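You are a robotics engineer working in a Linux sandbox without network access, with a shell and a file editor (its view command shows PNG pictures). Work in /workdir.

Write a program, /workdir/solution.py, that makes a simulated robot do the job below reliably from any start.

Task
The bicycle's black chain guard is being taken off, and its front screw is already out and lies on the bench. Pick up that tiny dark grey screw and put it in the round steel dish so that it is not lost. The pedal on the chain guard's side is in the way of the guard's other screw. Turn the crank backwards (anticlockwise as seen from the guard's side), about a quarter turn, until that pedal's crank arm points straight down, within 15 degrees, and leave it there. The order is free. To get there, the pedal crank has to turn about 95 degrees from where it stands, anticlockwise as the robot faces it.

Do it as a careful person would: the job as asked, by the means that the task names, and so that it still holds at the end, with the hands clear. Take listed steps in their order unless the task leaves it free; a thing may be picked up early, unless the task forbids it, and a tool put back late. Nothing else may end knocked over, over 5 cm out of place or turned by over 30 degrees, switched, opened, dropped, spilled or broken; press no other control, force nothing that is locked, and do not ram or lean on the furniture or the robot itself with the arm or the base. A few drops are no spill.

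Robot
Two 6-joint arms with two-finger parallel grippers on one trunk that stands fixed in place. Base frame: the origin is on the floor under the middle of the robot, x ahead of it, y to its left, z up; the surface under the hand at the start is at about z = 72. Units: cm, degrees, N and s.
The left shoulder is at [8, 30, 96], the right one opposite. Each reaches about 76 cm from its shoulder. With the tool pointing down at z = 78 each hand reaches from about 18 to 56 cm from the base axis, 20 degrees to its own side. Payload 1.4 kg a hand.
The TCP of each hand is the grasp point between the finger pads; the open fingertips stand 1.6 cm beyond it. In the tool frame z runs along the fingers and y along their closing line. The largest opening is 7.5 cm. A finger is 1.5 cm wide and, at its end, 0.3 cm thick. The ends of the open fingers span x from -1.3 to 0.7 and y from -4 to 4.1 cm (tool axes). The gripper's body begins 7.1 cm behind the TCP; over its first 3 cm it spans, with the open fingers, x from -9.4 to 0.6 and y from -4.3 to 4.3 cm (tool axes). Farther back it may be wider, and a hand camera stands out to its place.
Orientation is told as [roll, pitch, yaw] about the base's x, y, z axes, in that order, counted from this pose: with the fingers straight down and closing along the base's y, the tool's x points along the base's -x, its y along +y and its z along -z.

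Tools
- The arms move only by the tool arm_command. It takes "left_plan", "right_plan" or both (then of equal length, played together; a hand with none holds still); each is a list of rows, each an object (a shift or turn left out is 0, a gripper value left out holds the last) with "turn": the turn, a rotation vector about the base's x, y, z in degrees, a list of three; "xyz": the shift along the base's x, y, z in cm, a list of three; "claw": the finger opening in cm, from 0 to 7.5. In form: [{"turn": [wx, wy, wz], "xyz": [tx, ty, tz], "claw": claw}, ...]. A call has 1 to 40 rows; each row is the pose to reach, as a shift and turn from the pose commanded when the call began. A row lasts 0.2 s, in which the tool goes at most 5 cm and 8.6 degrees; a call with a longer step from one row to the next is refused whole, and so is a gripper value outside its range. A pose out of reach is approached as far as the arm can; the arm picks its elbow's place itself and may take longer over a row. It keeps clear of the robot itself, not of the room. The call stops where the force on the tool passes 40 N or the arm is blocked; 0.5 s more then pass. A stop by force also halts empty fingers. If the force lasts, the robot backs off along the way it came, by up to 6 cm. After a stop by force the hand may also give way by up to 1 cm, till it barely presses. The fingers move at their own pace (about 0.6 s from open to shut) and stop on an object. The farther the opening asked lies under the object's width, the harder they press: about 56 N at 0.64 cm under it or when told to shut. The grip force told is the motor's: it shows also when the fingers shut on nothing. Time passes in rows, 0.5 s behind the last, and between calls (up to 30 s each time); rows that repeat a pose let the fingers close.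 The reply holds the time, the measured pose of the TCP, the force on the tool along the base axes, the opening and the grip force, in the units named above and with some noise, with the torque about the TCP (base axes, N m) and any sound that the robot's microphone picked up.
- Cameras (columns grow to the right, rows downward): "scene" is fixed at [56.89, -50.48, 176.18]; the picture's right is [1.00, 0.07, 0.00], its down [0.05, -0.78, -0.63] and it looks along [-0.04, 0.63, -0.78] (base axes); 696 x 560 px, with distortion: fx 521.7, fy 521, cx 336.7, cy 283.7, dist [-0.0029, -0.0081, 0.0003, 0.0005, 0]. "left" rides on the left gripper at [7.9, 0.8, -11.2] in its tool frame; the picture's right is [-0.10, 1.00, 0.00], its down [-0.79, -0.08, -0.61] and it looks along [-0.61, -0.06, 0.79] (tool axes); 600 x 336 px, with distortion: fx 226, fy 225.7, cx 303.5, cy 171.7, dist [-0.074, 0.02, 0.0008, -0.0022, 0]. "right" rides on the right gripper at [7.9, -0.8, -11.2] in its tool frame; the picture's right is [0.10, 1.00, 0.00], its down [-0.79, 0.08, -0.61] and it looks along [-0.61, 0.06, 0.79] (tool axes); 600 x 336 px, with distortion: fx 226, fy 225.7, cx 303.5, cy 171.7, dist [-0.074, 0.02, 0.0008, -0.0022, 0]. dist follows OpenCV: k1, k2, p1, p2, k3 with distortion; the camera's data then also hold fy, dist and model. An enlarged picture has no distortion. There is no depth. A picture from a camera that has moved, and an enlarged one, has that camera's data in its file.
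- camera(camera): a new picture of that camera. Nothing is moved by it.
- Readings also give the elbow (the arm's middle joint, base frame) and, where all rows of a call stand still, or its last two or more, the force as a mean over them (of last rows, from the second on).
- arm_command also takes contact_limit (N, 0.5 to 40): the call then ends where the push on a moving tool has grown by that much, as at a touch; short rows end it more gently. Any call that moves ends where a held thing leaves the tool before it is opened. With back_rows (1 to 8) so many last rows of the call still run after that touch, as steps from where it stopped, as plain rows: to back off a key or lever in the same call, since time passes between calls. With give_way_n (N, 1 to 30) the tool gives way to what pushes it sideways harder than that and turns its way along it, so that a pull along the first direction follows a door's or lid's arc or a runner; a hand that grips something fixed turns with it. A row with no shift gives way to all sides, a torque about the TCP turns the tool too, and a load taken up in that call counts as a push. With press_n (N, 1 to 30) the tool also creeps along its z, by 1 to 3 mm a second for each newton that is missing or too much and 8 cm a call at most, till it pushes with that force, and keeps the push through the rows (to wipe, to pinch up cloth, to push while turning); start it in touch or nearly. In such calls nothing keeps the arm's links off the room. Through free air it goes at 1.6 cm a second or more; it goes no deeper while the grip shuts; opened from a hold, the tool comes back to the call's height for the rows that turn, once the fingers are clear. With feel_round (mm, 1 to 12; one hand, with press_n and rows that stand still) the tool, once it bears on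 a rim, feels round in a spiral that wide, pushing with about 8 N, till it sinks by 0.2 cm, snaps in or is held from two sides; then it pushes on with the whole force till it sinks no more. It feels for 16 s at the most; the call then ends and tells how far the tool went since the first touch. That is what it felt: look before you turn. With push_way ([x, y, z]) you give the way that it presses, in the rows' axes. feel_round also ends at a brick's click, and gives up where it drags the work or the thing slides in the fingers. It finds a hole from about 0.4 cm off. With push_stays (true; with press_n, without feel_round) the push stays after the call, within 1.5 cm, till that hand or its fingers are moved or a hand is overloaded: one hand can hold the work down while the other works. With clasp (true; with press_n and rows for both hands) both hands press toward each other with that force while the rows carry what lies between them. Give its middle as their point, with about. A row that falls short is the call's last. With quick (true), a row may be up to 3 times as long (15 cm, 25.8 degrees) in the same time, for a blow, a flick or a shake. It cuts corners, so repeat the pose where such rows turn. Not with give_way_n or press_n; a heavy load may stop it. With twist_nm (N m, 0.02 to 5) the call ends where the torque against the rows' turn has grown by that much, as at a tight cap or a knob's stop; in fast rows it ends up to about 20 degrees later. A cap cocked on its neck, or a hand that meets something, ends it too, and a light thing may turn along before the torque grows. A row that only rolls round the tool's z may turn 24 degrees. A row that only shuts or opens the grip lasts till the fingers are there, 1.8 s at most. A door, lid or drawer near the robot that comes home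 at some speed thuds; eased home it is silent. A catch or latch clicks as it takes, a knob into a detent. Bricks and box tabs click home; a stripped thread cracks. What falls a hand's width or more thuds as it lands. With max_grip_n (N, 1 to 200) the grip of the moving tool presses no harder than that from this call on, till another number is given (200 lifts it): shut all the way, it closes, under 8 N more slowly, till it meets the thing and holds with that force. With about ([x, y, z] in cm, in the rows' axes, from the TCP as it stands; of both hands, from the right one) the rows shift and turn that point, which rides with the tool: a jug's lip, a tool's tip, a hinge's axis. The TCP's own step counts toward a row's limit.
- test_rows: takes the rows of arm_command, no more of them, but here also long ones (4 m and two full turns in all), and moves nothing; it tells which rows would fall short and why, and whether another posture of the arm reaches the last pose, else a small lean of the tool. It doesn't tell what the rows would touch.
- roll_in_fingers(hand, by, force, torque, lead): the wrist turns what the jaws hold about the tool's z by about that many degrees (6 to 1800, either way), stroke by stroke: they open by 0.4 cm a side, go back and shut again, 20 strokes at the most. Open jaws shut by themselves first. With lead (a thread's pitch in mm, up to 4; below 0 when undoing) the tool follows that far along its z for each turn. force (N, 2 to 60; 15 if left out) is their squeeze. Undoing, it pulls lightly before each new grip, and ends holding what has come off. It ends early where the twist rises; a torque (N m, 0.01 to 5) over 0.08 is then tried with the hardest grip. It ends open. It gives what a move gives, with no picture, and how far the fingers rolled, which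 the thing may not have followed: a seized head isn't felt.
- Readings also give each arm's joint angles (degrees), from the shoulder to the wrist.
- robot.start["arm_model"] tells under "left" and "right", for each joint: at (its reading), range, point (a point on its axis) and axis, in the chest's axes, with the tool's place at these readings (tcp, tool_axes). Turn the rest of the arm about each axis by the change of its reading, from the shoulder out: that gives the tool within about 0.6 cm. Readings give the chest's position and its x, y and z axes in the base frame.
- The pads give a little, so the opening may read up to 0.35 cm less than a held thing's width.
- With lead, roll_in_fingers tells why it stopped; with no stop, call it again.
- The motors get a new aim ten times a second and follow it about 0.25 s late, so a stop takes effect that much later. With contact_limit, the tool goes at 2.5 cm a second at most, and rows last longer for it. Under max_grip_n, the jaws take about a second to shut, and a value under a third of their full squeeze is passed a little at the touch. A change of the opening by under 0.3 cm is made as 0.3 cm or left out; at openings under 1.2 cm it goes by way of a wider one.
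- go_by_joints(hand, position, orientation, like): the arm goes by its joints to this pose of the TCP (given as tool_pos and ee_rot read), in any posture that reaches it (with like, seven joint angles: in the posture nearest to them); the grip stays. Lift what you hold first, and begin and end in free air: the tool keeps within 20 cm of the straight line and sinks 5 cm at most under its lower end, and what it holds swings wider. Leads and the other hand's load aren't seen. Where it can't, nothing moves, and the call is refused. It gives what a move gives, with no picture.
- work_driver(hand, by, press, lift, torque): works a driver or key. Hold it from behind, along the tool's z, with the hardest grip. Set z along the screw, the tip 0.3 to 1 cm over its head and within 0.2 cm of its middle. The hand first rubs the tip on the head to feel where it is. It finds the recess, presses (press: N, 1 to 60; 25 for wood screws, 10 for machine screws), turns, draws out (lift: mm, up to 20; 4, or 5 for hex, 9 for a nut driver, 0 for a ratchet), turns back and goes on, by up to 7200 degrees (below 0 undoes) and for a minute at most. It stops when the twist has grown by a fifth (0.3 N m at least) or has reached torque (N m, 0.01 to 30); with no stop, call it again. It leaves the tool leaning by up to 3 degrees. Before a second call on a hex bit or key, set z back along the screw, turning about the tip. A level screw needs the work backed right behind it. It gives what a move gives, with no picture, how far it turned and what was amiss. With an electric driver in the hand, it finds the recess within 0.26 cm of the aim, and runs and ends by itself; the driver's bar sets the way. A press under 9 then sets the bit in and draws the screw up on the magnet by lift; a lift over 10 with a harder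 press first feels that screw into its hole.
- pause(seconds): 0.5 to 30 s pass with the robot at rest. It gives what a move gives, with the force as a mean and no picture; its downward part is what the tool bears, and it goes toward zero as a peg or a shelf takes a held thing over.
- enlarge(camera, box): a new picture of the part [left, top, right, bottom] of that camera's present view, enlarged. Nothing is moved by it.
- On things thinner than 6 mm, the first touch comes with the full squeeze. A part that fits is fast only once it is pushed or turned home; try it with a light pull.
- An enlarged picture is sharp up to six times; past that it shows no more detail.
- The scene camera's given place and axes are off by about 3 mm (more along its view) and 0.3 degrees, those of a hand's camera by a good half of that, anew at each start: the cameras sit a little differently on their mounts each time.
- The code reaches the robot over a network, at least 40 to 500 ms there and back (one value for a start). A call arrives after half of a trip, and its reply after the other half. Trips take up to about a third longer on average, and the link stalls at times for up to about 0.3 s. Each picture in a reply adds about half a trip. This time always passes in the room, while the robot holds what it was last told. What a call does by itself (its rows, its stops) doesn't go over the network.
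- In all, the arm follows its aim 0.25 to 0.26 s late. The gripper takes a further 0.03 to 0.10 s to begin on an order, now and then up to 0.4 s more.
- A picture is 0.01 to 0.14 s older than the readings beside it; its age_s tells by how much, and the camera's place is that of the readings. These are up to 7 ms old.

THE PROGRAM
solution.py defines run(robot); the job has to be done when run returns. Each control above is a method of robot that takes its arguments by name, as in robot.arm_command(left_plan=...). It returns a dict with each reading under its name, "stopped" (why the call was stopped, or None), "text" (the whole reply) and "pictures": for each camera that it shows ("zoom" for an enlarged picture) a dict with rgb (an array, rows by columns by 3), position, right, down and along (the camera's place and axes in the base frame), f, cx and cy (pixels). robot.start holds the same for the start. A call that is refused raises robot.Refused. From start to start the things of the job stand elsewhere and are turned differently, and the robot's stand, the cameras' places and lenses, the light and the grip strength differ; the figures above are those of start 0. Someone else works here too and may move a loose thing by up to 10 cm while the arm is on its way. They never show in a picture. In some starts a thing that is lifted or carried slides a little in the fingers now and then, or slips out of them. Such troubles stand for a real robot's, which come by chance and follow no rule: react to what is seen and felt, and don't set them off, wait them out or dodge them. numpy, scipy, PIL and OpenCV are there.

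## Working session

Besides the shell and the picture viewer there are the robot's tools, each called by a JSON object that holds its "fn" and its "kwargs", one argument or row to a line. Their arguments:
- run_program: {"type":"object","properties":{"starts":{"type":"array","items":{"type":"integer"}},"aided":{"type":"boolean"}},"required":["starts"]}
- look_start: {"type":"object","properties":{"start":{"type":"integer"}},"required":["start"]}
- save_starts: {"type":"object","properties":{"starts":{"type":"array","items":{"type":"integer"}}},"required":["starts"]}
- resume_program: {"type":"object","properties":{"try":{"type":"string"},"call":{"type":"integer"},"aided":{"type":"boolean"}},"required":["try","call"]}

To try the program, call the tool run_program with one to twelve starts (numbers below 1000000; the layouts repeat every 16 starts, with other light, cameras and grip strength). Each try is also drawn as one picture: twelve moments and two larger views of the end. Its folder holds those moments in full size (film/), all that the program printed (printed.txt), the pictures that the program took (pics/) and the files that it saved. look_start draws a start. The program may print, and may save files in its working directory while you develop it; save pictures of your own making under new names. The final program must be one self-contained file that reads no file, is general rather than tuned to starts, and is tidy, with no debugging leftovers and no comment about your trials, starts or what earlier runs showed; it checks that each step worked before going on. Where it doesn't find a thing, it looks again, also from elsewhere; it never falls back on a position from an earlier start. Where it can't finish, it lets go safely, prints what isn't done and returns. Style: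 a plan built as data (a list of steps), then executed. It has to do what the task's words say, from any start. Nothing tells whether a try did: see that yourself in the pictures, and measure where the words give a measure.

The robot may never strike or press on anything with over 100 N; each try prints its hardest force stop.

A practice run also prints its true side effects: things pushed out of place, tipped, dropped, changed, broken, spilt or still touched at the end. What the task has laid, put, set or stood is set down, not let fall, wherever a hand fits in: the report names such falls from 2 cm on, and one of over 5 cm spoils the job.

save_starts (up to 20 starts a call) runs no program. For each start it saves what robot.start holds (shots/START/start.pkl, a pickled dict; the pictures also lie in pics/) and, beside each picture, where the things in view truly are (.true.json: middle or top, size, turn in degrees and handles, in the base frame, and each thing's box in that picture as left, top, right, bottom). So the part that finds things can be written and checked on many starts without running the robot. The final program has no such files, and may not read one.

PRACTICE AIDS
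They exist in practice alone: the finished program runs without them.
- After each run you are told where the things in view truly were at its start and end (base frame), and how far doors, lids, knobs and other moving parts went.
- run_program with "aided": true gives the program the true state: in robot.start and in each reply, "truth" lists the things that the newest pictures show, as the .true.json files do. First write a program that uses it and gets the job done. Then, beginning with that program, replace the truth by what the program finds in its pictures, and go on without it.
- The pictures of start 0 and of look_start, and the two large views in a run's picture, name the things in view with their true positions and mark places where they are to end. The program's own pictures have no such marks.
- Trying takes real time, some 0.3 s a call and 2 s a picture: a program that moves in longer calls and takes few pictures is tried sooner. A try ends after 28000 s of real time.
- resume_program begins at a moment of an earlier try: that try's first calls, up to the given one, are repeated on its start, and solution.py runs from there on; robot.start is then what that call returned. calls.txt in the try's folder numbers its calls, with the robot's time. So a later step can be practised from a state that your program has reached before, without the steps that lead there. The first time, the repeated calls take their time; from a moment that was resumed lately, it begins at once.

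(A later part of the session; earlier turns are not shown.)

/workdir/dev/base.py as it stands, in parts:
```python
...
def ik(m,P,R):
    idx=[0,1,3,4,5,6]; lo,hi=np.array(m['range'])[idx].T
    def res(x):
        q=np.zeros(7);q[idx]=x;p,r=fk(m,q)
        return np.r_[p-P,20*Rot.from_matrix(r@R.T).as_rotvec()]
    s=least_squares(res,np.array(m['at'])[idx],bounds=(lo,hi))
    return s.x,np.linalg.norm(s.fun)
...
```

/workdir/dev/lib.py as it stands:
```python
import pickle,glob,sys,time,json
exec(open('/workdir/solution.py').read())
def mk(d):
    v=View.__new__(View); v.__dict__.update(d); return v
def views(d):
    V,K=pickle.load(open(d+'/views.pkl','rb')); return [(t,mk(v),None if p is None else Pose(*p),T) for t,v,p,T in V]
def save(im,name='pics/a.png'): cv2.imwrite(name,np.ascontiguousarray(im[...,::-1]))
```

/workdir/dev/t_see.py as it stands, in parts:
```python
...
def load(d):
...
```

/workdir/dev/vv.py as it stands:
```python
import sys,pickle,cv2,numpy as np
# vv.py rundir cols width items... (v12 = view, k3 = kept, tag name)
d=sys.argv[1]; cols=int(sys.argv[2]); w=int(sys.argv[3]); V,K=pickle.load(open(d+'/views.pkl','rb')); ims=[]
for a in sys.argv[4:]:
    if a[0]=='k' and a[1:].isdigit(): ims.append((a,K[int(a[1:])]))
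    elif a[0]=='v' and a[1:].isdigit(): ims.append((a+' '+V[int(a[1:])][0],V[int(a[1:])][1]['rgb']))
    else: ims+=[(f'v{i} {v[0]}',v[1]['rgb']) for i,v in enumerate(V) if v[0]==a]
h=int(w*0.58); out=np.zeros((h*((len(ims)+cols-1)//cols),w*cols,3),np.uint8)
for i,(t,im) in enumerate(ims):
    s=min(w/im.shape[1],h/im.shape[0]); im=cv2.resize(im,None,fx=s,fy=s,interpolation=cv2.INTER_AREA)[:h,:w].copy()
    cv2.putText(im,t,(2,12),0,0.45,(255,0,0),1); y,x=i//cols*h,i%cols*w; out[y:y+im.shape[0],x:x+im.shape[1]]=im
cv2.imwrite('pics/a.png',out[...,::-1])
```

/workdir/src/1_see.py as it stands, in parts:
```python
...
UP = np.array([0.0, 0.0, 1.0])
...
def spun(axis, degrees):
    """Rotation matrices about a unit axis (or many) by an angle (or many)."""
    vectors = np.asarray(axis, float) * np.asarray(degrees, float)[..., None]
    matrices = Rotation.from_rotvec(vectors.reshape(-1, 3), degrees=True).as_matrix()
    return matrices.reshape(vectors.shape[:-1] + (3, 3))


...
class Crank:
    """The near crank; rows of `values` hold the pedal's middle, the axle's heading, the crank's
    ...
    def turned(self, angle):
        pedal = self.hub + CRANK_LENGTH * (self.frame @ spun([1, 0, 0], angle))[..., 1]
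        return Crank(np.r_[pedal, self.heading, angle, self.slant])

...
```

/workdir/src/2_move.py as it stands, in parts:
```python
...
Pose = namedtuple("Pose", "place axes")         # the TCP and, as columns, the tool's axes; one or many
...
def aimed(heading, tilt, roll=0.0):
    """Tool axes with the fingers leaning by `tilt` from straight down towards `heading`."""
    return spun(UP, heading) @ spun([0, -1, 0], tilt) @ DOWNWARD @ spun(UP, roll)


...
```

{"fn": "run_program", "kwargs": {
  "starts": [17,18,19,20,23,24],
  "aided": true
}}

```text
start 17: the program ran to its end; ended at 145 s after 95 calls; force stops 0; side effects: none; picture: runs/009_start17/film.png
truly, at the start (base frame, cm): front guard screw middle [60.3, -5.8, 72.7], turned -75.0 degrees; steel parts dish middle [63.8, -21.6, 74.1], turned -124.0 degrees; pedal crank middle [73.4, 5.1, 105.8], turned to 44.0 degrees (shut 0.0, open 360.0); flat screwdriver middle [48.4, -42.7, 73.1], turned -60.0 degrees; right pedal middle [59.8, 23.0, 107.1], turned to -0.0 degrees (shut 0.0, open 360.0); brown rag middle [72.2, 41.2, 73.5], its own corners [[77.3, 43.5, 72.1], [74.8, 51.2, 72.0], [70.0, 42.9, 72.1], [78.1, 36.1, 72.1]], 25% lying open; rear brake stirrup middle [74.5, 19.6, 105.3], slid to -0.0 (shut 0.0, open 0.4); chain guard middle [69.5, 19.0, 111.3], turned -90.0 degrees; bicycle stand middle [74.9, 53.4, 88.6], turned to -0.0 degrees (shut 0.0, open 72.0); front wheel middle [70.3, -56.6, 106.2], turned to 0.9 degrees (shut 0.0, open 360.0)
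truly, at the end (base frame, cm): front guard screw middle [64.2, -21.6, 74.1], turned -98.0 degrees; steel parts dish middle [63.8, -21.6, 74.1], turned -124.0 degrees; pedal crank middle [73.4, 5.1, 105.8], turned to -48.0 degrees (shut 0.0, open 360.0); flat screwdriver middle [48.4, -42.7, 73.1], turned -60.0 degrees; right pedal middle [59.7, 5.9, 88.0], turned to 90.1 degrees (shut 0.0, open 360.0); rear guard bracket middle [68.6, 29.2, 111.0], turned to -0.0 degrees (shut 0.0, open 0.0); rear guard screw middle [68.3, 28.4, 112.7], turned -90.0 degrees
truly, parts that move: pedal crank turns from 0 (shut) to 360 (open) degrees: 44 at the start, -48 to 44 on the way, -48 at the end; right pedal turns from 0 (shut) to 360 (open) degrees: -0 at the start, -0 to 90.4 on the way, 90.1 at the end; rear brake stirrup slides from 0 (shut) to 4 (open) mm: -0 at the start, -0 to -0 on the way, -0 at the end; bicycle stand turns from 0 (shut) to 72 (open) degrees: -0 at the start, -0 to -0 on the way, -0 at the end; front wheel turns from 0 (shut) to 360 (open) degrees: 0.9 at the start, 0.9 to 0.9 on the way, 0.9 at the end; long brake rod slides from -1 (shut) to 5 (open) mm: -0 at the start, -0 to -0 on the way, -0 at the end; rear guard bracket turns from 0 (shut) to 0 (open) degrees: -0 at the start, -0 to -0 on the way, -0 at the end; lower bell crank turns from -1 (shut) to 5 (open) degrees: -0 at the start, -0 to -0 on the way, -0 at the end
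The screw is in the dish and the crank points down.

start 18: the program ran to its end; ended at 136 s after 85 calls; force stops 0; side effects: none; picture: runs/009_start18/film.png
truly, at the start (base frame, cm): front guard screw middle [63.6, -6.9, 72.7], turned 121.0 degrees; steel parts dish middle [70.2, -21.1, 74.1], turned 10.0 degrees; pedal crank middle [78.4, 0.1, 105.8], turned to 44.0 degrees (shut 0.0, open 360.0); flat screwdriver middle [65.7, -42.6, 73.1], turned -60.0 degrees; right pedal middle [64.8, 18.0, 107.1], turned to -0.0 degrees (shut 0.0, open 360.0); brown rag middle [77.2, 36.2, 73.5], its own corners [[82.3, 38.5, 72.1], [79.8, 46.2, 72.0], [75.0, 37.9, 72.1], [83.1, 31.1, 72.1]], 25% lying open; bicycle stand middle [79.9, 48.4, 88.6], turned to -0.0 degrees (shut 0.0, open 72.0)
truly, at the end (base frame, cm): front guard screw middle [70.5, -21.2, 74.1], turned 109.0 degrees; steel parts dish middle [70.2, -21.1, 74.1], turned 10.0 degrees; pedal crank middle [78.4, 0.1, 105.8], turned to -47.7 degrees (shut 0.0, open 360.0)
truly, parts that move: pedal crank turns from 0 (shut) to 360 (open) degrees: 44 at the start, -47.7 to 44 on the way, -47.7 at the end; right pedal turns from 0 (shut) to 360 (open) degrees: -0 at the start, -1 to 89.7 on the way, 89.3 at the end; bicycle stand turns from 0 (shut) to 72 (open) degrees: -0 at the start, -0 to -0 on the way, -0 at the end; rear guard bracket turns from 0 (shut) to 0 (open) degrees: -0 at the start, -0 to -0 on the way, -0 at the end; lower bell crank turns from -1 (shut) to 5 (open) degrees: -0 at the start, -0 to -0 on the way, -0 at the end; rear brake stirrup slides from 0 (shut) to 4 (open) mm: -0 at the start, -0 to -0 on the way, -0 at the end; left pedal turns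 from 0 (shut) to 360 (open) degrees: -0 at the start, -0 to -0 on the way, -0 at the end; pliers handle turns from -13 (shut) to 22 (open) degrees: -0 at the start, -0 to -0 on the way, -0 at the end
The screw is in the dish and the crank points down.

start 19: the program ran to its end; ended at 251 s after 167 calls; force stops 2, the hardest at 42 N; side effects: none; picture: runs/009_start19/film.png
truly, at the start (base frame, cm): front guard screw middle [57.5, 5.4, 72.7], turned 84.0 degrees; steel parts dish middle [63.7, -13.1, 74.1], turned 73.0 degrees; pedal crank middle [68.4, 5.1, 105.8], turned to 44.0 degrees (shut 0.0, open 360.0); flat screwdriver middle [48.7, -37.6, 73.1], turned -60.0 degrees; right pedal middle [54.8, 23.0, 107.1], turned to -0.0 degrees (shut 0.0, open 360.0); rear guard bracket middle [63.6, 29.2, 111.0], turned to -0.0 degrees (shut 0.0, open 0.0); brown rag middle [67.2, 41.2, 73.5], its own corners [[72.3, 43.5, 72.1], [69.8, 51.2, 72.0], [65.0, 42.9, 72.1], [73.1, 36.1, 72.1]], 25% lying open; chain guard middle [64.5, 19.0, 111.3], turned -90.0 degrees; bicycle stand middle [69.9, 53.4, 88.6], turned to -0.0 degrees (shut 0.0, open 72.0); front wheel middle [65.3, -56.6, 106.2], turned to 0.9 degrees (shut 0.0, open 360.0); stand catch middle [61.8, 58.6, 109.1], turned to -0.0 degrees (shut 0.0, open 90.0); pliers handle middle [78.7, 28.6, 72.9], turned to -0.0 degrees (shut -13.0, open 22.0); rear sprocket middle [65.2, 55.2, 111.2], turned to 105.5 degrees (shut 0.0, open 360.0)
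truly, at the end (base frame, cm): front guard screw middle [63.0, -13.4, 74.1], turned 49.0 degrees; steel parts dish middle [63.7, -13.1, 74.1], turned 73.0 degrees; pedal crank middle [68.3, 5.1, 105.8], turned to -35.6 degrees (shut 0.0, open 360.0); flat screwdriver middle [48.7, -37.6, 73.1], turned -60.0 degrees; right pedal middle [54.7, 9.7, 88.6], turned to 123.5 degrees (shut 0.0, open 360.0)
truly, parts that move: pedal crank turns from 0 (shut) to 360 (open) degrees: 44 at the start, -37.2 to 44 on the way, -35.6 at the end; right pedal turns from 0 (shut) to 360 (open) degrees: -0 at the start, -2.1 to 123.5 on the way, 123.5 at the end; rear guard bracket turns from 0 (shut) to 0 (open) degrees: -0 at the start, -0 to -0 on the way, -0 at the end; bicycle stand turns from 0 (shut) to 72 (open) degrees: -0 at the start, -0 to -0 on the way, -0 at the end; front wheel turns from 0 (shut) to 360 (open) degrees: 0.9 at the start, 0.9 to 0.9 on the way, 0.9 at the end; stand catch turns from 0 (shut) to 90 (open) degrees: -0 at the start, -0 to -0 on the way, -0 at the end; pliers handle turns from -13 (shut) to 22 (open) degrees: -0 at the start, -0 to -0 on the way, -0 at the end; rear sprocket turns from 0 (shut) to 360 (open) degrees: 105.5 at the start, -36 to 105.5 on the way, -36 at the end
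Trying to turn the crank straight down: the crank is 36 degrees off straight down.
Trying to turn the crank straight down: the left arm was stopped (stopped in row 3 (left hand): the force on the tool passed its limit at 42 N (the readings are from after the stop); the commanded pose is now the measured one).
Trying to turn the crank straight down: the left arm was stopped (stopped in row 3 (left hand): the force on the tool passed its limit at 40 N (the readings are from after the stop); the commanded pose is now the measured one).
Trying to turn the crank straight down: the crank is 15 degrees off straight down.
Not done: turn the crank straight down.

start 20: the program ran to its end; ended at 166 s after 91 calls; force stops 0; side effects: none; picture: runs/009_start20/film.png
truly, at the start (base frame, cm): front guard screw middle [53.1, 3.1, 72.7], turned 112.0 degrees; steel parts dish middle [53.3, -9.2, 74.1], turned 174.0 degrees; pedal crank middle [68.4, 0.1, 105.8], turned to 44.0 degrees (shut 0.0, open 360.0); flat screwdriver middle [43.4, -27.4, 73.1], turned -60.0 degrees; right pedal middle [54.8, 18.0, 107.1], turned to -0.0 degrees (shut 0.0, open 360.0); brown rag middle [67.2, 36.2, 73.5], its own corners [[72.3, 38.5, 72.1], [69.8, 46.2, 72.0], [65.0, 37.9, 72.1], [73.1, 31.1, 72.1]], 25% lying open; bicycle stand middle [69.9, 48.4, 88.6], turned to -0.0 degrees (shut 0.0, open 72.0); rear brake stirrup middle [69.5, 14.6, 105.3], slid to -0.0 (shut 0.0, open 0.4); stand catch middle [61.8, 53.6, 109.1], turned to -0.0 degrees (shut 0.0, open 90.0); rear sprocket middle [65.2, 50.2, 111.2], turned to 105.5 degrees (shut 0.0, open 360.0); chain guard middle [64.5, 14.0, 111.3], turned -90.0 degrees; lower bell crank middle [67.2,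 -6.2, 110.0], turned to -0.0 degrees (shut -1.0, open 5.0); pliers handle middle [78.7, 23.6, 72.9], turned to -0.0 degrees (shut -13.0, open 22.0); rear wheel middle [69.9, 50.1, 111.2], turned to 0.0 degrees (shut 0.0, open 360.0); front wheel middle [65.3, -61.6, 106.2], turned to 0.9 degrees (shut 0.0, open 360.0)
truly, at the end (base frame, cm): front guard screw middle [53.2, -9.0, 74.1], turned 126.0 degrees; steel parts dish middle [53.3, -9.2, 74.1], turned 174.0 degrees; pedal crank middle [68.4, 0.1, 105.8], turned to -48.8 degrees (shut 0.0, open 360.0); flat screwdriver middle [43.4, -27.4, 73.1], turned -60.0 degrees; rear guard bracket middle [63.6, 24.2, 111.0], turned to -0.0 degrees (shut 0.0, open 0.0); rear guard screw middle [63.3, 23.4, 112.7], turned -90.0 degrees; right pedal middle [54.7, 0.6, 88.0], turned to 94.2 degrees (shut 0.0, open 360.0); stand catch middle [61.8, 53.6, 109.2], turned to -0.0 degrees (shut 0.0, open 90.0); chain guard middle [64.5, 13.9, 111.3], turned -90.0 degrees
truly, parts that move: pedal crank turns from 0 (shut) to 360 (open) degrees: 44 at the start, -48.8 to 44 on the way, -48.8 at the end; right pedal turns from 0 (shut) to 360 (open) degrees: -0 at the start, -0 to 94.3 on the way, 94.2 at the end; bicycle stand turns from 0 (shut) to 72 (open) degrees: -0 at the start, -0 to -0 on the way, -0 at the end; rear brake stirrup slides from 0 (shut) to 4 (open) mm: -0 at the start, -0 to -0 on the way, -0 at the end; stand catch turns from 0 (shut) to 90 (open) degrees: -0 at the start, -0 to -0 on the way, -0 at the end; rear sprocket turns from 0 (shut) to 360 (open) degrees: 105.5 at the start, -117.1 to 105.5 on the way, -117.1 at the end; lower bell crank turns from -1 (shut) to 5 (open) degrees: -0 at the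 start, -0 to -0 on the way, -0 at the end; pliers handle turns from -13 (shut) to 22 (open) degrees: -0 at the start, -0 to -0 on the way, -0 at the end
The screw is in the dish and the crank points down.

start 23: the program ran to its end; ended at 182 s after 94 calls; force stops 0; side effects: none; picture: runs/009_start23/film.png
truly, at the start (base frame, cm): front guard screw middle [60.5, 5.7, 72.7], turned -131.0 degrees; steel parts dish middle [49.7, -17.1, 74.1], turned -54.0 degrees; pedal crank middle [73.4, 0.1, 105.8], turned to 44.0 degrees (shut 0.0, open 360.0); flat screwdriver middle [48.4, -38.6, 73.1], turned -60.0 degrees; right pedal middle [59.8, 18.0, 107.1], turned to -0.0 degrees (shut 0.0, open 360.0); brown rag middle [72.2, 36.2, 73.5], its own corners [[77.3, 38.5, 72.1], [74.8, 46.2, 72.0], [70.0, 37.9, 72.1], [78.1, 31.1, 72.1]], 25% lying open; rear guard screw middle [68.3, 23.4, 112.7], turned -90.0 degrees; bicycle stand middle [74.9, 48.4, 88.6], turned to -0.0 degrees (shut 0.0, open 72.0); stand catch middle [66.8, 53.6, 109.1], turned to -0.0 degrees (shut 0.0, open 90.0); rear brake stirrup middle [74.5, 14.6, 105.3], slid to -0.0 (shut 0.0, open 0.4); rear sprocket middle [70.2, 50.2, 111.2], turned to 105.5 degrees (shut 0.0, open 360.0); chain guard middle [69.5, 14.0, 111.3], turned -90.0 degrees
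truly, at the end (base frame, cm): front guard screw middle [49.8, -17.3, 74.1], turned -173.0 degrees; steel parts dish middle [49.7, -17.1, 74.1], turned -54.0 degrees; pedal crank middle [73.4, 0.1, 105.8], turned to -49.7 degrees (shut 0.0, open 360.0); flat screwdriver middle [48.4, -38.6, 73.1], turned -60.0 degrees
truly, parts that move: pedal crank turns from 0 (shut) to 360 (open) degrees: 44 at the start, -49.7 to 44 on the way, -49.7 at the end; right pedal turns from 0 (shut) to 360 (open) degrees: -0 at the start, -0 to 92.8 on the way, 92.8 at the end; bicycle stand turns from 0 (shut) to 72 (open) degrees: -0 at the start, -0 to -0 on the way, -0 at the end; stand catch turns from 0 (shut) to 90 (open) degrees: -0 at the start, -0 to -0 on the way, -0 at the end; rear brake stirrup slides from 0 (shut) to 4 (open) mm: -0 at the start, -0 to -0 on the way, -0 at the end; rear sprocket turns from 0 (shut) to 360 (open) degrees: 105.5 at the start, 102.9 to 105.5 on the way, 102.9 at the end; long brake rod slides from -1 (shut) to 5 (open) mm: -0 at the start, -0 to -0 on the way, -0 at the end; lower bell crank turns from -1 (shut) to 5 (open) degrees: -0 at the start, -0 to -0 on the way, -0 at the end
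The screw is in the dish and the crank points down.

start 24: the program ran to its end; ended at 140 s after 91 calls; force stops 0; side effects: none; picture: runs/009_start24/film.png
truly, at the start (base frame, cm): front guard screw middle [52.8, -3.0, 72.7], turned 104.0 degrees; steel parts dish middle [63.8, -16.8, 74.1], turned 117.0 degrees; pedal crank middle [73.4, 5.1, 105.8], turned to 44.0 degrees (shut 0.0, open 360.0); flat screwdriver middle [48.4, -41.5, 73.1], turned -60.0 degrees; right pedal middle [59.8, 23.0, 107.1], turned to -0.0 degrees (shut 0.0, open 360.0); brown rag middle [72.2, 41.2, 73.5], its own corners [[77.3, 43.5, 72.1], [74.8, 51.2, 72.0], [70.0, 42.9, 72.1], [78.1, 36.1, 72.1]], 25% lying open; rear brake stirrup middle [74.5, 19.6, 105.3], slid to -0.0 (shut 0.0, open 0.4); chain guard middle [69.5, 19.0, 111.3], turned -90.0 degrees; bicycle stand middle [74.9, 53.4, 88.6], turned to -0.0 degrees (shut 0.0, open 72.0); front wheel middle [70.3, -56.6, 106.2], turned to 0.9 degrees (shut 0.0, open 360.0)
truly, at the end (base frame, cm): steel parts dish middle [63.8, -16.8, 74.1], turned 117.0 degrees; pedal crank middle [73.4, 5.1, 105.8], turned to -46.8 degrees (shut 0.0, open 360.0); flat screwdriver middle [48.4, -41.5, 73.1], turned -60.0 degrees; right pedal middle [59.7, 6.3, 88.0], turned to 85.2 degrees (shut 0.0, open 360.0); rear guard bracket middle [68.6, 29.2, 111.0], turned to -0.0 degrees (shut 0.0, open 0.0); rear guard screw middle [68.3, 28.4, 112.7], turned -90.0 degrees; chain guard middle [69.5, 18.9, 111.3], turned -90.0 degrees
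truly, parts that move: pedal crank turns from 0 (shut) to 360 (open) degrees: 44 at the start, -46.8 to 44 on the way, -46.8 at the end; right pedal turns from 0 (shut) to 360 (open) degrees: -0 at the start, -6.1 to 85.2 on the way, 85.2 at the end; rear brake stirrup slides from 0 (shut) to 4 (open) mm: -0 at the start, -0 to -0 on the way, -0 at the end; bicycle stand turns from 0 (shut) to 72 (open) degrees: -0 at the start, -0 to -0 on the way, -0 at the end; front wheel turns from 0 (shut) to 360 (open) degrees: 0.9 at the start, 0.9 to 0.9 on the way, 0.9 at the end; long brake rod slides from -1 (shut) to 5 (open) mm: -0 at the start, -0 to -0 on the way, -0 at the end; front guard bracket turns from 0 (shut) to 0 (open) degrees: -0 at the start, -0 to -0 on the way, -0 at the end; rear guard bracket turns from 0 (shut) to 0 (open) degrees: -0 at the start, -0 to -0 on the way, -0 at the end
The screw is in the dish and the crank points down.
```

```bash
cd /workdir && awk '/STEP grip_pedal/{p=1} p' runs/009_start19/log.txt | grep -v "^  view \|^cranks" | tr -s ' ' | cut -c1-125 | head -60; python3 dev/vv.py runs/009_start19 3 460 pre in; grep -c . runs/009_start19/calls.txt; grep -n "arm_command" runs/009_start19/calls.txt | sed -n 28,40p | cut -c1-200
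```

```text
STEP grip_pedal
 r 95 [ 24.1 -29.97 100.28] toe 26.62 lag [-0.1 -0.03 -0.28] F [ 1 -1 2] w 2.48 
 l 98 [ 31.83 26.11 122.02] toe 48.47 lag [-0.16 0.01 0.06] F [ 0 1 -3] w 7.51 
 l 101 [ 36.3 24.34 106.42] toe 34.09 lag [-0.06 -0.07 -0.16] F [0 1 2] w 7.51 
 l 102 [ 39.9 24.18 105.46] toe 33.11 lag [ 0.27 -0.09 0.65] F [-4 1 -1] w 7.51 
 l 103 [ 40.36 24.15 106.69] toe 34.36 lag [ 0.14 -0.08 0.22] F [-2 0 -1] w 7.51 
 l 106 [ 52.98 23.75 105.83] toe 33.48 lag [0.25 0.04 0.43] F [-4 -1 0] w 7.51 
 l 111 [ 53.07 23.53 106.16] toe 33.83 lag [0.16 0.26 0.1 ] F [-1 -2 1] w 2.31 
TRUTH right pedal error [0.28 1.07 0.34] true [54.80 23.00 106.20] 
STEP turn_crank
 l 116 [52.9 15.86 91.07] toe 18.76 lag [ -0.34 -10.18 -4.04] F [-2 0 5] w 2.31 
STEP get_clear
 l 119 [52.9 15.85 91.11] toe 18.80 lag [ -0.34 -10.17 -4.08] F [0 0 0] w 7.51 
 l 120 [51.59 17.24 90.85] toe 18.48 lag [-10.58 -1.05 0.26] F [ 2 -1 -3] w 7.51 
 l 124 [ 34.44 31.11 100.02] toe 26.36 lag [-10.44 -1.11 -0.02] F [ 0 -1 0] w 7.51 
STEP check_crank
 l 127 [ 42.38 27.2 122.06] toe 48.51 lag [-10.38 -1.2 -0.06] F [-2 1 -6] w 7.51 
 r 129 [ 32.06 -20.13 122.02] toe 48.47 lag [-0.06 0.13 -0.02] F [ 0 -2 -5] w 2.48 
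look left [[ 0.05 0.01 -0.07] [-0.11 0.12 0.05]]
look right [[-0.05 -0.03 -0.12] [-0.02 -0.06 -0.07]]
crank [ 55.27 16.84 91.22 -2.05 -54.38 79.68] [13.5 19.4 25.22]
TRUTH right pedal error [0.47 1.34 0.02] true [54.80 15.50 91.20] 
TROUBLE the crank is 36 degrees off straight down
STEP get_clear
STEP locate_crank
 l 134 [ 42.26 27.3 122.13] toe 48.57 lag [-12.26 6.7 1.87] F [-2 1 -4] w 7.51 
 r 135 [ 32.42 -17.76 122.79] toe 49.21 lag [0.58 3.76 1.21] F [-2 -3 -8] w 2.48 
look left [[-0.04 -0. -0.01] [-0.06 -0.02 0.05]]
look right [[ 0.72 -0.47 -0.71] [ 0.01 -0.07 0.07]]
crank [ 55.32 17.01 90.87 -1.59 -54.61 -92.33] [18.88 16.06 23.85]
TRUTH right pedal error [ 0.52 1.51 -0.33] true [54.80 15.50 91.20] 
STEP grip_pedal
 r 142 [ 23.65 -33.67 98.8 ] toe 25.17 lag [0.35 3.67 1.2 ] F [1 2 2] w 2.48 
 l 144 [ 42.21 27.27 122.19] toe 48.64 lag [-12.27 6.72 1.86] F [-3 1 -4] w 7.51 
 l 147 [48.14 9.55 90.28] toe 17.79 lag [-11.83 7.56 -0.4 ] F [-9 0 9] w 7.48 
 l 148 [48.48 9.74 90.12] toe 17.63 lag [0. 0. 0.] F [0 0 1] w 7.51 stopped in row 3 (left hand): the force on the tool passe
TROUBLE the left arm was stopped (stopped in row 3 (left hand): the force on the tool passed its limit at 42 N (the readings 
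STEP get_clear
 l 150 [48.45 9.51 90.16] toe 17.67 lag [ 0.03 0.23 -0.04] F [-1 0 1] w 7.51 
 l 151 [48.01 9.4 89.85] toe 17.34 lag [-6.9 0.31 0.31] F [ 2 -2 -3] w 7.51 
 l 155 [30.7 29.52 99.85] toe 26.19 lag [-6.7 0.48 0.15] F [-2 -2 -3] w 7.51 
STEP locate_crank
 l 158 [ 36.48 18.04 119.73] toe 46.11 lag [-5.48 -2.04 4.27] F [-3 3 -8] w 7.51 
 r 159 [ 25.69 -33.06 105.27] toe 31.67 lag [ 4.31 5.06 14.73] F [-2 1 -3] w 2.48 
look left [[0.05 0.19 0.09] [ 0.16 -0.21 -0.04]]
look right [[-4.5 0.39 1.75] [-0.49 0.94 0.4 ]]
crank [ 55.12 12.3 89.24 -0.67 -69.27 49.7 ] [16.9 35.44 15.74]
TRUTH right pedal error [0.32 1.2 0.24] true [54.80 11.10 89.00] 
STEP grip_pedal
 r 166 [ 19.86 -34.86 85.74] toe 12.06 lag [ 4.14 4.86 14.26] F [-1 0 2] w 2.48 
 l 168 [ 36.64 17.81 119.73] toe 46.10 lag [-5.48 -2.02 4.23] F [-3 2 -5] w 7.51 
 l 171 [41.16 14.08 89.52] toe 16.83 lag [-5.05 -2.48 -0.99] F [2 0 5] w 7.51 
 l 172 [44.12 13.25 88.71] toe 16.04 lag [-4.81 -2.49 -1.17] F [-2 0 2] w 7.51 
 l 173 [44.09 13.33 88.39] toe 15.70 lag [-4.78 -2.57 -1.02] F [-2 1 3] w 7.51 
 l 174 [44.09 13.33 88.37] toe 15.68 lag [-4.78 -2.57 -0.86] F [-1 0 0] w 7.51 
 l 175 [44.03 13.34 88.22] toe 15.52 lag [-4.72 -2.58 -0.55] F [ 0 0 -3] w 7.51 
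 l 176 [44.06 13.37 88.38] toe 15.68 lag [-4.75 -2.61 -0.4 ] F [-1 0 -3] w 7.51 
 l 176 [44.09 13.36 88.55] toe 15.85 lag [-4.78 -2.6 -0.41] F [ 0 -1 -3] w 7.51 
 l 180 [57.18 13.62 89.08] toe 16.37 lag [-4.07 -2.22 -0.55] F [-9 1 3] w 7.51 
 l 186 [57.17 12.3 89.86] toe 17.20 lag [-4.06 -0.9 -1.33] F [-9 0 1] w 2.89 
167
61:61 72.9 s arm_command
62:62 74.4 s arm_command
65:65 78.0 s arm_command
66:66 84.0 s arm_command
67:67 86.3 s arm_command
68:68 88.9 s arm_command
74:74 95.3 s arm_command
75:75 97.5 s arm_command
76:76 101.0 s arm_command
77:77 102.2 s arm_command
78:78 103.1 s arm_command
80:80 106.5 s arm_command
82:82 110.8 s arm_command
```

View /workdir/pics/a.png

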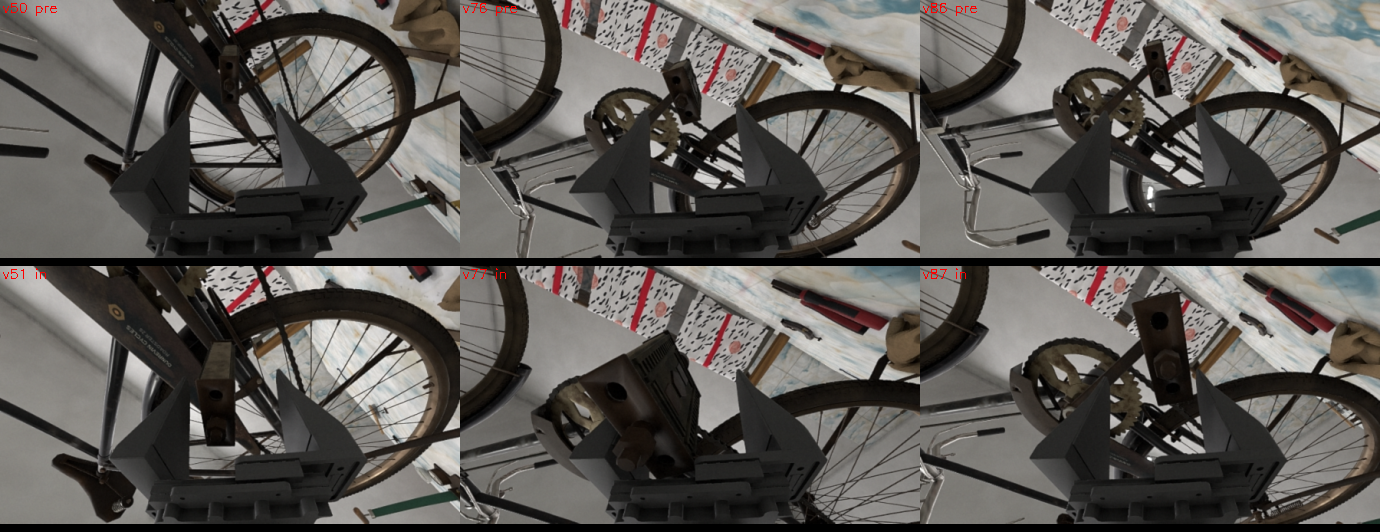

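```bash
cd /workdir && python3 - <<'EOF'
import pickle,numpy as np
np.set_printoptions(precision=1,suppress=True,linewidth=200)
for d in ('009_start19','009_start20','009_start24'):
    M,model=pickle.load(open(f'runs/{d}/moves.pkl','rb')); print(d); n=0
    for h,aim,rp,q,l in M:
        if h=='left' and rp[1][0,2]>0.9 and n<9: print('  ',rp[0],q); n+=1
EOF
cp solution.py /tmp/keep.py; cat > solution.py <<'EOF'
import numpy as np
def run(robot):
    a=np.radians(np.linspace(2,-90,32)); P=17.9*np.c_[0*a,np.cos(a),np.sin(a)]
    rows=[{'xyz':(p-P[0]).tolist()} for p in P[1:]]
    print(robot.test_rows(left_plan=rows)['text'][:900])
    r=robot.arm_command(left_plan=rows); print(r['stopped'],list(r)); print(r['text'][:700])
EOF
```

```text
009_start19
   [ 36.   23.2 106.1] [9.4, -50.8, 0.0, 164.4, -23.7, 96.7, 59.3]
   [ 39.6  23.  105.2] [8.4, -35.3, 0.0, 161.7, -35.5, 96.1, 59.5]
   [ 40.1  23.  106.4] [8.3, -35.0, 0.0, 159.7, -34.7, 96.1, 59.5]
   [ 52.7  22.6 105.5] [5.6, 0.5, 0.0, 137.7, -47.3, 93.4, 59.4]
   [ 52.8  22.4 105.9] [5.6, 0.7, 0.0, 137.5, -48.0, 92.7, 59.8]
   [52.6 14.7 90.8] [19.3, 36.6, 0.0, 141.3, -87.9, 106.3, 60.9]
   [52.6 14.7 90.8] [19.3, 36.6, 0.0, 141.3, -87.8, 106.3, 61.1]
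   [51.3 16.1 90.5] [17.7, 34.1, 0.0, 145.4, -87.8, 104.8, 60.4]
   [48.1  8.3 89.9] [41.8, 38.3, 0.0, 136.6, -88.9, 139.2, 13.9]
009_start20
   [ 36.1  17.6 106.9] [33.6, -42.1, 0.0, 159.2, -26.8, 123.8, 52.3]
   [ 39.8  17.6 105.7] [27.7, -30.0, 0.0, 156.9, -35.7, 118.0, 52.1]
   [ 40.2  17.5 106.8] [27.5, -30.0, 0.0, 154.8, -34.2, 117.9, 52.1]
   [ 52.8  17.3 106.3] [17.2, 1.2, 0.0, 133.4, -43.5, 107.6, 51.9]
   [ 52.9  17.1 106.8] [16.9, 1.3, 0.0, 133.1, -44.2, 106.4, 52.2]
   [52.5 -0.6 88. ] [41.9, 48.5, 0.0, 119.3, -77.4, 131.0, 52.8]
   [52.5 -0.6 88. ] [41.8, 48.5, 0.0, 119.3, -77.4, 130.9, 52.9]
   [42.3 -0.4 87.7] [53.6, 42.2, 0.0, 137.5, -87.6, 143.0, 53.6]
009_start24
   [ 41.4  22.5 105.8] [5.6, -28.1, 0.0, 159.3, -42.2, 89.3, 58.9]
   [ 45.   22.3 104.8] [5.4, -15.7, 0.0, 154.2, -48.5, 89.2, 58.9]
   [ 45.5  22.4 105.5] [5.2, -15.7, 0.0, 152.5, -47.3, 89.1, 58.8]
   [ 58.2  22.  105.7] [4.0, 12.8, 0.0, 125.3, -49.1, 87.8, 58.8]
   [ 58.3  22.3 104.9] [3.8, 13.2, 0.0, 125.2, -47.9, 88.4, 59.0]
   [58.3  5.5 85.9] [28.7, 54.1, 0.0, 115.7, -79.1, 114.9, 59.6]
   [58.   4.7 85.9] [29.4, 54.2, 0.0, 115.7, -79.4, 114.5, 59.6]
   [52.   4.8 84.5] [33.9, 50.5, 0.0, 128.9, -85.3, 118.8, 59.7]
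```

{"fn": "resume_program", "kwargs": {
  "try": "runs/009_start19",
  "call": 82,
  "aided": true
}}

```text
start 19: the program ran to its end; ended at 118 s after 2 calls; force stops 0; side effects: right pedal is still touched; picture: runs/010_start19/film.png
truly, at the start (base frame, cm): front guard screw middle [57.5, 5.4, 72.7], turned 84.0 degrees; steel parts dish middle [63.7, -13.1, 74.1], turned 73.0 degrees; pedal crank middle [68.4, 5.1, 105.8], turned to 44.0 degrees (shut 0.0, open 360.0); flat screwdriver middle [48.7, -37.6, 73.1], turned -60.0 degrees; right pedal middle [54.8, 23.0, 107.1], turned to -0.0 degrees (shut 0.0, open 360.0); rear guard bracket middle [63.6, 29.2, 111.0], turned to -0.0 degrees (shut 0.0, open 0.0); brown rag middle [67.2, 41.2, 73.5], its own corners [[72.3, 43.5, 72.1], [69.8, 51.2, 72.0], [65.0, 42.9, 72.1], [73.1, 36.1, 72.1]], 25% lying open; chain guard middle [64.5, 19.0, 111.3], turned -90.0 degrees; bicycle stand middle [69.9, 53.4, 88.6], turned to -0.0 degrees (shut 0.0, open 72.0); front wheel middle [65.3, -56.6, 106.2], turned to 0.9 degrees (shut 0.0, open 360.0); stand catch middle [61.8, 58.6, 109.1], turned to -0.0 degrees (shut 0.0, open 90.0); pliers handle middle [78.7, 28.6, 72.9], turned to -0.0 degrees (shut -13.0, open 22.0); rear sprocket middle [65.2, 55.2, 111.2], turned to 105.5 degrees (shut 0.0, open 360.0)
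truly, at the end (base frame, cm): front guard screw middle [63.0, -13.4, 74.1], turned 49.0 degrees; steel parts dish middle [63.7, -13.1, 74.1], turned 73.0 degrees; pedal crank middle [68.3, 5.1, 105.8], turned to -49.0 degrees (shut 0.0, open 360.0); right pedal middle [54.7, 5.6, 88.0], turned to 88.4 degrees (shut 0.0, open 360.0); lower bell crank middle [67.2, -1.2, 110.0], turned to -0.0 degrees (shut -1.0, open 5.0); chain guard middle [64.5, 18.9, 111.3], turned -90.0 degrees; flat screwdriver middle [48.7, -37.6, 73.1], turned -60.0 degrees; rear guard bracket middle [63.5, 29.2, 111.0], turned to -0.0 degrees (shut 0.0, open 0.0); pliers handle middle [78.7, 28.6, 72.9], turned to -0.0 degrees (shut -13.0, open 22.0); brown rag middle [67.2, 41.2, 73.5], its own corners [[72.3, 43.5, 72.1], [69.8, 51.2, 72.0], [65.0, 42.9, 72.1], [73.1, 36.1, 72.1]], 25% lying open; combination pliers middle [81.5, 29.4, 72.8], turned -90.0 degrees
truly, parts that move: pedal crank turns from 0 (shut) to 360 (open) degrees: 44 at the start, -49 to 44 on the way, -49 at the end; right pedal turns from 0 (shut) to 360 (open) degrees: -0 at the start, -2.1 to 88.4 on the way, 88.4 at the end; rear guard bracket turns from 0 (shut) to 0 (open) degrees: -0 at the start, -0 to -0 on the way, -0 at the end; bicycle stand turns from 0 (shut) to 72 (open) degrees: -0 at the start, -0 to -0 on the way, -0 at the end; front wheel turns from 0 (shut) to 360 (open) degrees: 0.9 at the start, 0.9 to 0.9 on the way, 0.9 at the end; stand catch turns from 0 (shut) to 90 (open) degrees: -0 at the start, -0 to -0 on the way, -0 at the end; pliers handle turns from -13 (shut) to 22 (open) degrees: -0 at the start, -0 to -0 on the way, -0 at the end; rear sprocket turns from 0 (shut) to 360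 (open) degrees: 105.5 at the start, 98.9 to 105.5 on the way, 98.9 at the end
every row is in reach
None ['stopped', 'text', 't', 'left_tool_pos', 'left_ee_rot', 'left_wrist_force', 'left_moment', 'left_grip_width', 'left_gripper_force', 'left_joint angles', 'left_elbow', 'right_tool_pos', 'right_ee_rot', 'right_wrist_force', 'right_moment', 'right_grip_width', 'right_gripper_force', 'right_joint angles', 'right_elbow', "left joints allow a turn about the tool's z of", 'chest position', 'chest axes', 'truth', 'pictures']
t: 117.6
left_tool_pos: [52.57, 4.78, 87.57]
left_ee_rot: [-89.3, -29.8, 87.1]
left_wrist_force: [-6.5, 3.3, 6.7]
left_moment: [-0.01, 1.06, 0.21]
left_grip_width: 2.28
left_gripper_force: 27.2
left_joint angles: [34.4, 47.0, 0.0, 128.6, -84.9, 121.8, 60.6]
left_elbow: [23.61, 17.99, 114.01]
right_tool_pos: [23.76, -30.29, 101.25]
right_ee_rot: [2.1, -38.1, 30.4]
right_wrist_force: [0.7, 0.2, 2.3]
right_moment: [-0.01, 0.04, 0.0]
right_grip_width: 2.48
right_gripper_force: 0.1
right_joint angles: [-19.1, -38.5, 0.0, 126.0, 67.2, 60.5, -43.5]
right_elbow: [-7.61, -25.27, 116.71]
left joints allow a turn about the tool's z of: [170.0, -20.0]
chest position: [-0.01, -0.0, 95.99]
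chest axes: [[1
```

```bash
cd /workdir && cat > solution.py <<'EOF'
import numpy as np
def run(robot):
    def show(r):
        print(r['stopped'],r['left_tool_pos'],r['left_ee_rot'],r['left_joint angles'],[l for l in r['text'].split('\n') if not l.startswith(('left_','right_','chest','t:','truth'))],[k for k in r if not k.startswith(('left_','right_','chest'))])
    show(robot.arm_command(left_plan=[{'claw':7.5}]*5))
    show(robot.arm_command(left_plan=[{'xyz':[-i,0,0]} for i in range(1,13)]))
    show(robot.arm_command(left_plan=[{'xyz':[0,0,-i]} for i in range(1,19)]))
    show(robot.arm_command(left_plan=[{'xyz':[0,0,0]}]*3))
    show(robot.arm_command(left_plan=[{'xyz':[0,0,i]} for i in range(1,6)]))
    show(robot.arm_command(right_plan=[{'xyz':[0,3*i,0]} for i in range(1,19)]))
EOF
```

```text
(no output)
```

{"fn": "resume_program", "kwargs": {
  "try": "runs/009_start19",
  "call": 82
}}

```text
start 19: the program ran to its end; ended at 125 s after 6 calls; force stops 0; side effects: none; picture: runs/011_start19/film.png
truly, at the start (base frame, cm): front guard screw middle [57.5, 5.4, 72.7], turned 84.0 degrees; steel parts dish middle [63.7, -13.1, 74.1], turned 73.0 degrees; pedal crank middle [68.4, 5.1, 105.8], turned to 44.0 degrees (shut 0.0, open 360.0); flat screwdriver middle [48.7, -37.6, 73.1], turned -60.0 degrees; right pedal middle [54.8, 23.0, 107.1], turned to -0.0 degrees (shut 0.0, open 360.0); rear guard bracket middle [63.6, 29.2, 111.0], turned to -0.0 degrees (shut 0.0, open 0.0); brown rag middle [67.2, 41.2, 73.5], its own corners [[72.3, 43.5, 72.1], [69.8, 51.2, 72.0], [65.0, 42.9, 72.1], [73.1, 36.1, 72.1]], 25% lying open; chain guard middle [64.5, 19.0, 111.3], turned -90.0 degrees; bicycle stand middle [69.9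, 53.4, 88.6], turned to -0.0 degrees (shut 0.0, open 72.0); front wheel middle [65.3, -56.6, 106.2], turned to 0.9 degrees (shut 0.0, open 360.0); stand catch middle [61.8, 58.6, 109.1], turned to -0.0 degrees (shut 0.0, open 90.0); pliers handle middle [78.7, 28.6, 72.9], turned to -0.0 degrees (shut -13.0, open 22.0); rear sprocket middle [65.2, 55.2, 111.2], turned to 105.5 degrees (shut 0.0, open 360.0)
truly, at the end (base frame, cm): front guard screw middle [63.0, -13.4, 74.1], turned 49.0 degrees; steel parts dish middle [63.7, -13.1, 74.1], turned 73.0 degrees; pedal crank middle [68.4, 5.1, 105.8], turned to 41.2 degrees (shut 0.0, open 360.0); right pedal middle [54.8, 23.0, 106.2], turned to -2.1 degrees (shut 0.0, open 360.0); rear guard bracket middle [63.6, 29.2, 111.0], turned to -0.0 degrees (shut 0.0, open 0.0); chain guard middle [64.5, 18.9, 111.3], turned -90.0 degrees; rear brake stirrup middle [69.5, 19.6, 105.3], slid to -0.0 (shut 0.0, open 0.4); lower bell crank middle [67.2, -1.2, 110.0], turned to -0.0 degrees (shut -1.0, open 5.0); brown rag middle [67.2, 41.2, 73.5], its own corners [[72.3, 43.5, 72.1], [69.8, 51.2, 72.0], [65.0, 42.9, 72.1], [73.1, 36.1, 72.1]], 25% lying open; rear sprocket middle [65.2, 55.2, 111.2], turned to 98.9 degrees (shut 0.0, open 360.0); stand catch middle [61.8, 58.6, 109.2], turned to -0.0 degrees (shut 0.0, open 90.0); bicycle stand middle [69.9, 53.4, 88.6], turned to -0.0 degrees (shut 0.0, open 72.0)
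truly, parts that move: pedal crank turns from 0 (shut) to 360 (open) degrees: 44 at the start, 41.2 to 44 on the way, 41.2 at the end; right pedal turns from 0 (shut) to 360 (open) degrees: -0 at the start, -2.1 to -0 on the way, -2.1 at the end; rear guard bracket turns from 0 (shut) to 0 (open) degrees: -0 at the start, -0 to -0 on the way, -0 at the end; bicycle stand turns from 0 (shut) to 72 (open) degrees: -0 at the start, -0 to -0 on the way, -0 at the end; front wheel turns from 0 (shut) to 360 (open) degrees: 0.9 at the start, 0.9 to 0.9 on the way, 0.9 at the end; stand catch turns from 0 (shut) to 90 (open) degrees: -0 at the start, -0 to -0 on the way, -0 at the end; pliers handle turns from -13 (shut) to 22 (open) degrees: -0 at the start, -0 to -0 on the way, -0 at the end; rear sprocket turns from 0 (shut) to 360 (open) degrees: 105.5 at the start, 98.9 to 105.5 on the way, 98.9 at the end
None [52.81, 22.4, 105.85] [-89.8, -30.2, 87.0] [5.6, 0.7, 0.0, 137.4, -48.0, 92.7, 59.8] ["left joints allow a turn about the tool's z of: [170.0, -50.0]"] ['stopped', 'text', 't', "left joints allow a turn about the tool's z of", 'pictures']
None [41.17, 22.66, 106.36] [-90.7, -30.1, 87.9] [8.6, -30.7, 0.0, 158.8, -38.7, 96.1, 59.9] ["left joints allow a turn about the tool's z of: [170.0, -50.0]"] ['stopped', 'text', 't', "left joints allow a turn about the tool's z of", 'pictures']
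None [41.11, 22.62, 95.83] [-89.9, -30.1, 87.6] [8.8, 5.3, 0.0, 172.3, -87.5, 96.4, 59.9] ['left hand out of reach, approached as far as the arm can: row 11 (row 11: joint 4 at its end (1 is at the shoulder); short by 0.7 cm and 0.0 degrees)', "left joints allow a turn about the tool's z of: [130.0, 0.0]"] ['stopped', 'text', 't', 'left hand out of reach, approached as far as the arm can', "left joints allow a turn about the tool's z of", 'pictures']
None [41.11, 22.63, 95.82] [-89.9, -30.1, 87.6] [8.8, 5.3, 0.0, 172.3, -87.5, 96.4, 59.9] ["left joints allow a turn about the tool's z of: [130.0, 0.0]"] ['stopped', 'text', 't', "left joints allow a turn about the tool's z of", 'pictures']
None [40.84, 22.7, 100.29] [-89.5, -30.2, 87.4] [8.7, -17.6, 0.0, 168.4, -60.3, 96.3, 59.9] ["left joints allow a turn about the tool's z of: [170.0, -50.0]"] ['stopped', 'text', 't', "left joints allow a turn about the tool's z of", 'pictures']
None [40.85, 22.7, 100.32] [-89.5, -30.2, 87.4] [8.7, -17.6, 0.0, 168.3, -60.3, 96.3, 59.9] ['right hand out of reach, approached as far as the arm can: row 17 (row 17: the arm would meet the other arm; short by 1.7 cm and 0.0 degrees)', "right joints allow a turn about the tool's z of: [80.0, 0.0]"] ['stopped', 'text', 't', 'right hand out of reach, approached as far as the arm can', "right joints allow a turn about the tool's z of", 'pictures']
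```

```bash
cd /workdir && cp /tmp/keep.py solution.py && cat > dev/t1.py <<'EOF'
exec(open('dev/lib.py').read())
from base import ik
model=pickle.load(open('shots/0/start.pkl','rb'))['arm_model']['left']
def atp(c,swing,back,up=0):
    axes=aimed(c.heading,90,c.slant-90)@spun([0,1,0],swing)
    return Pose(c.pedal-2*c.axle+0.7*axes[:,0]-back*axes[:,2]+up*UP,axes)
def J(p):
    q,e=ik(model,p.place,p.axes); return q if e<0.05 else q*np.nan
for swing in(0,20,30):
  for x,y in((51,5),(54.8,5),(54.8,-5),(64.8,-5),(64.8,5)):
    c=Crank([x,y+17.85,107.1,0,4.3,38]); Q=[J(atp(c,swing,b)) for b in(15,0)]
    for a in(-20,-45,-65,-90):
        d=c.turned(a); Q.append(J(atp(d,swing,0)))
    Q+=[J(atp(d,swing,b)) for b in (5,10)]
    Q=np.array(Q); print(swing,x,y,'elbow',Q[:,2].round(),'J4',Q[:,3].round(),'J5',np.nanmin(Q[:,4]).round(),np.nanmax(Q[:,4]).round(),'J6',np.nanmin(Q[:,5]).round(),np.nanmax(Q[:,5]).round())
print(atp(c,20,0))
EOF
python3 dev/t1.py
```

```text
0 51 5 elbow [163. 144. 152. 152.  nan  nan  nan  nan] J4 [-15. -44. -68. -88.  nan  nan  nan  nan] J5 99.0 110.0 J6 52.0 52.0
0 54.8 5 elbow [161. 136. 143. 143. 137. 127.  nan  nan] J4 [-27. -45. -66. -83. -88. -84.  nan  nan] J5 98.0 126.0 J6 52.0 52.0
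0 54.8 -5 elbow [154. 130. 136. 132. 123. 108. 117. 125.] J4 [-38. -45. -63. -76. -78. -72. -78. -83.] J5 115.0 148.0 J6 52.0 52.0
0 64.8 -5 elbow [139. 106. 111. 108.  99.  83.  97. 108.] J4 [-45. -39. -54. -63. -64. -57. -65. -72.] J5 110.0 137.0 J6 52.0 52.0
0 64.8 5 elbow [146. 112. 118. 118. 113. 102. 115. 127.] J4 [-43. -41. -57. -68. -72. -69. -76. -84.] J5 96.0 126.0 J6 52.0 52.0
20 51 5 elbow [142. 131. 143. 147. 145. 137. 149. 159.] J4 [  8. -19. -39. -59. -68. -67. -71. -73.] J5 59.0 112.0 J6 46.0 59.0
20 54.8 5 elbow [139. 124. 134. 138. 136. 129. 141. 152.] J4 [  1. -20. -39. -56. -64. -63. -67. -70.] J5 62.0 107.0 J6 47.0 57.0
20 54.8 -5 elbow [139. 121. 130. 131. 125. 113. 125. 136.] J4 [ -2. -20. -38. -53. -57. -53. -57. -60.] J5 91.0 121.0 J6 54.0 61.0
20 64.8 -5 elbow [125.  96. 105. 105. 100.  87. 103. 116.] J4 [-12. -16. -31. -42. -44. -40. -46. -51.] J5 86.0 111.0 J6 53.0 58.0
20 64.8 5 elbow [125.  99. 109. 112. 110. 103. 117. 130.] J4 [-10. -16. -32. -45. -50. -49. -55. -59.] J5 66.0 98.0 J6 48.0 56.0
30 51 5 elbow [128. 123. 135. 142. 142. 135. 146. 157.] J4 [ 21.  -6. -25. -45. -55. -56. -57. -56.] J5 44.0 94.0 J6 37.0 57.0
30 54.8 5 elbow [124. 115. 127. 133. 132. 126. 138. 149.] J4 [ 15.  -7. -25. -42. -51. -51. -54. -54.] J5 48.0 91.0 J6 39.0 56.0
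30 54.8 -5 elbow [128. 114. 124. 127. 123. 112. 124. 136.] J4 [ 10.  -9. -26. -41. -47. -44. -47. -48.] J5 72.0 105.0 J6 50.0 61.0
30 64.8 -5 elbow [112.  87.  98. 100.  96.  84. 100. 114.] J4 [  3.  -3. -19. -30. -34. -30. -36. -40.] J5 71.0 97.0 J6 49.0 58.0
30 64.8 5 elbow [109.  89. 100. 105. 105.  99. 113. 126.] J4 [  7.  -2. -18. -31. -38. -38. -42. -45.] J5 54.0 86.0 J6 42.0 54.0
Pose(place=array([ 62.56,  22.33, 106.7 ]), axes=array([[-0.34, -0.  ,  0.94],
       [-0.74,  0.62, -0.27],
       [-0.58, -0.79, -0.21]]))
```

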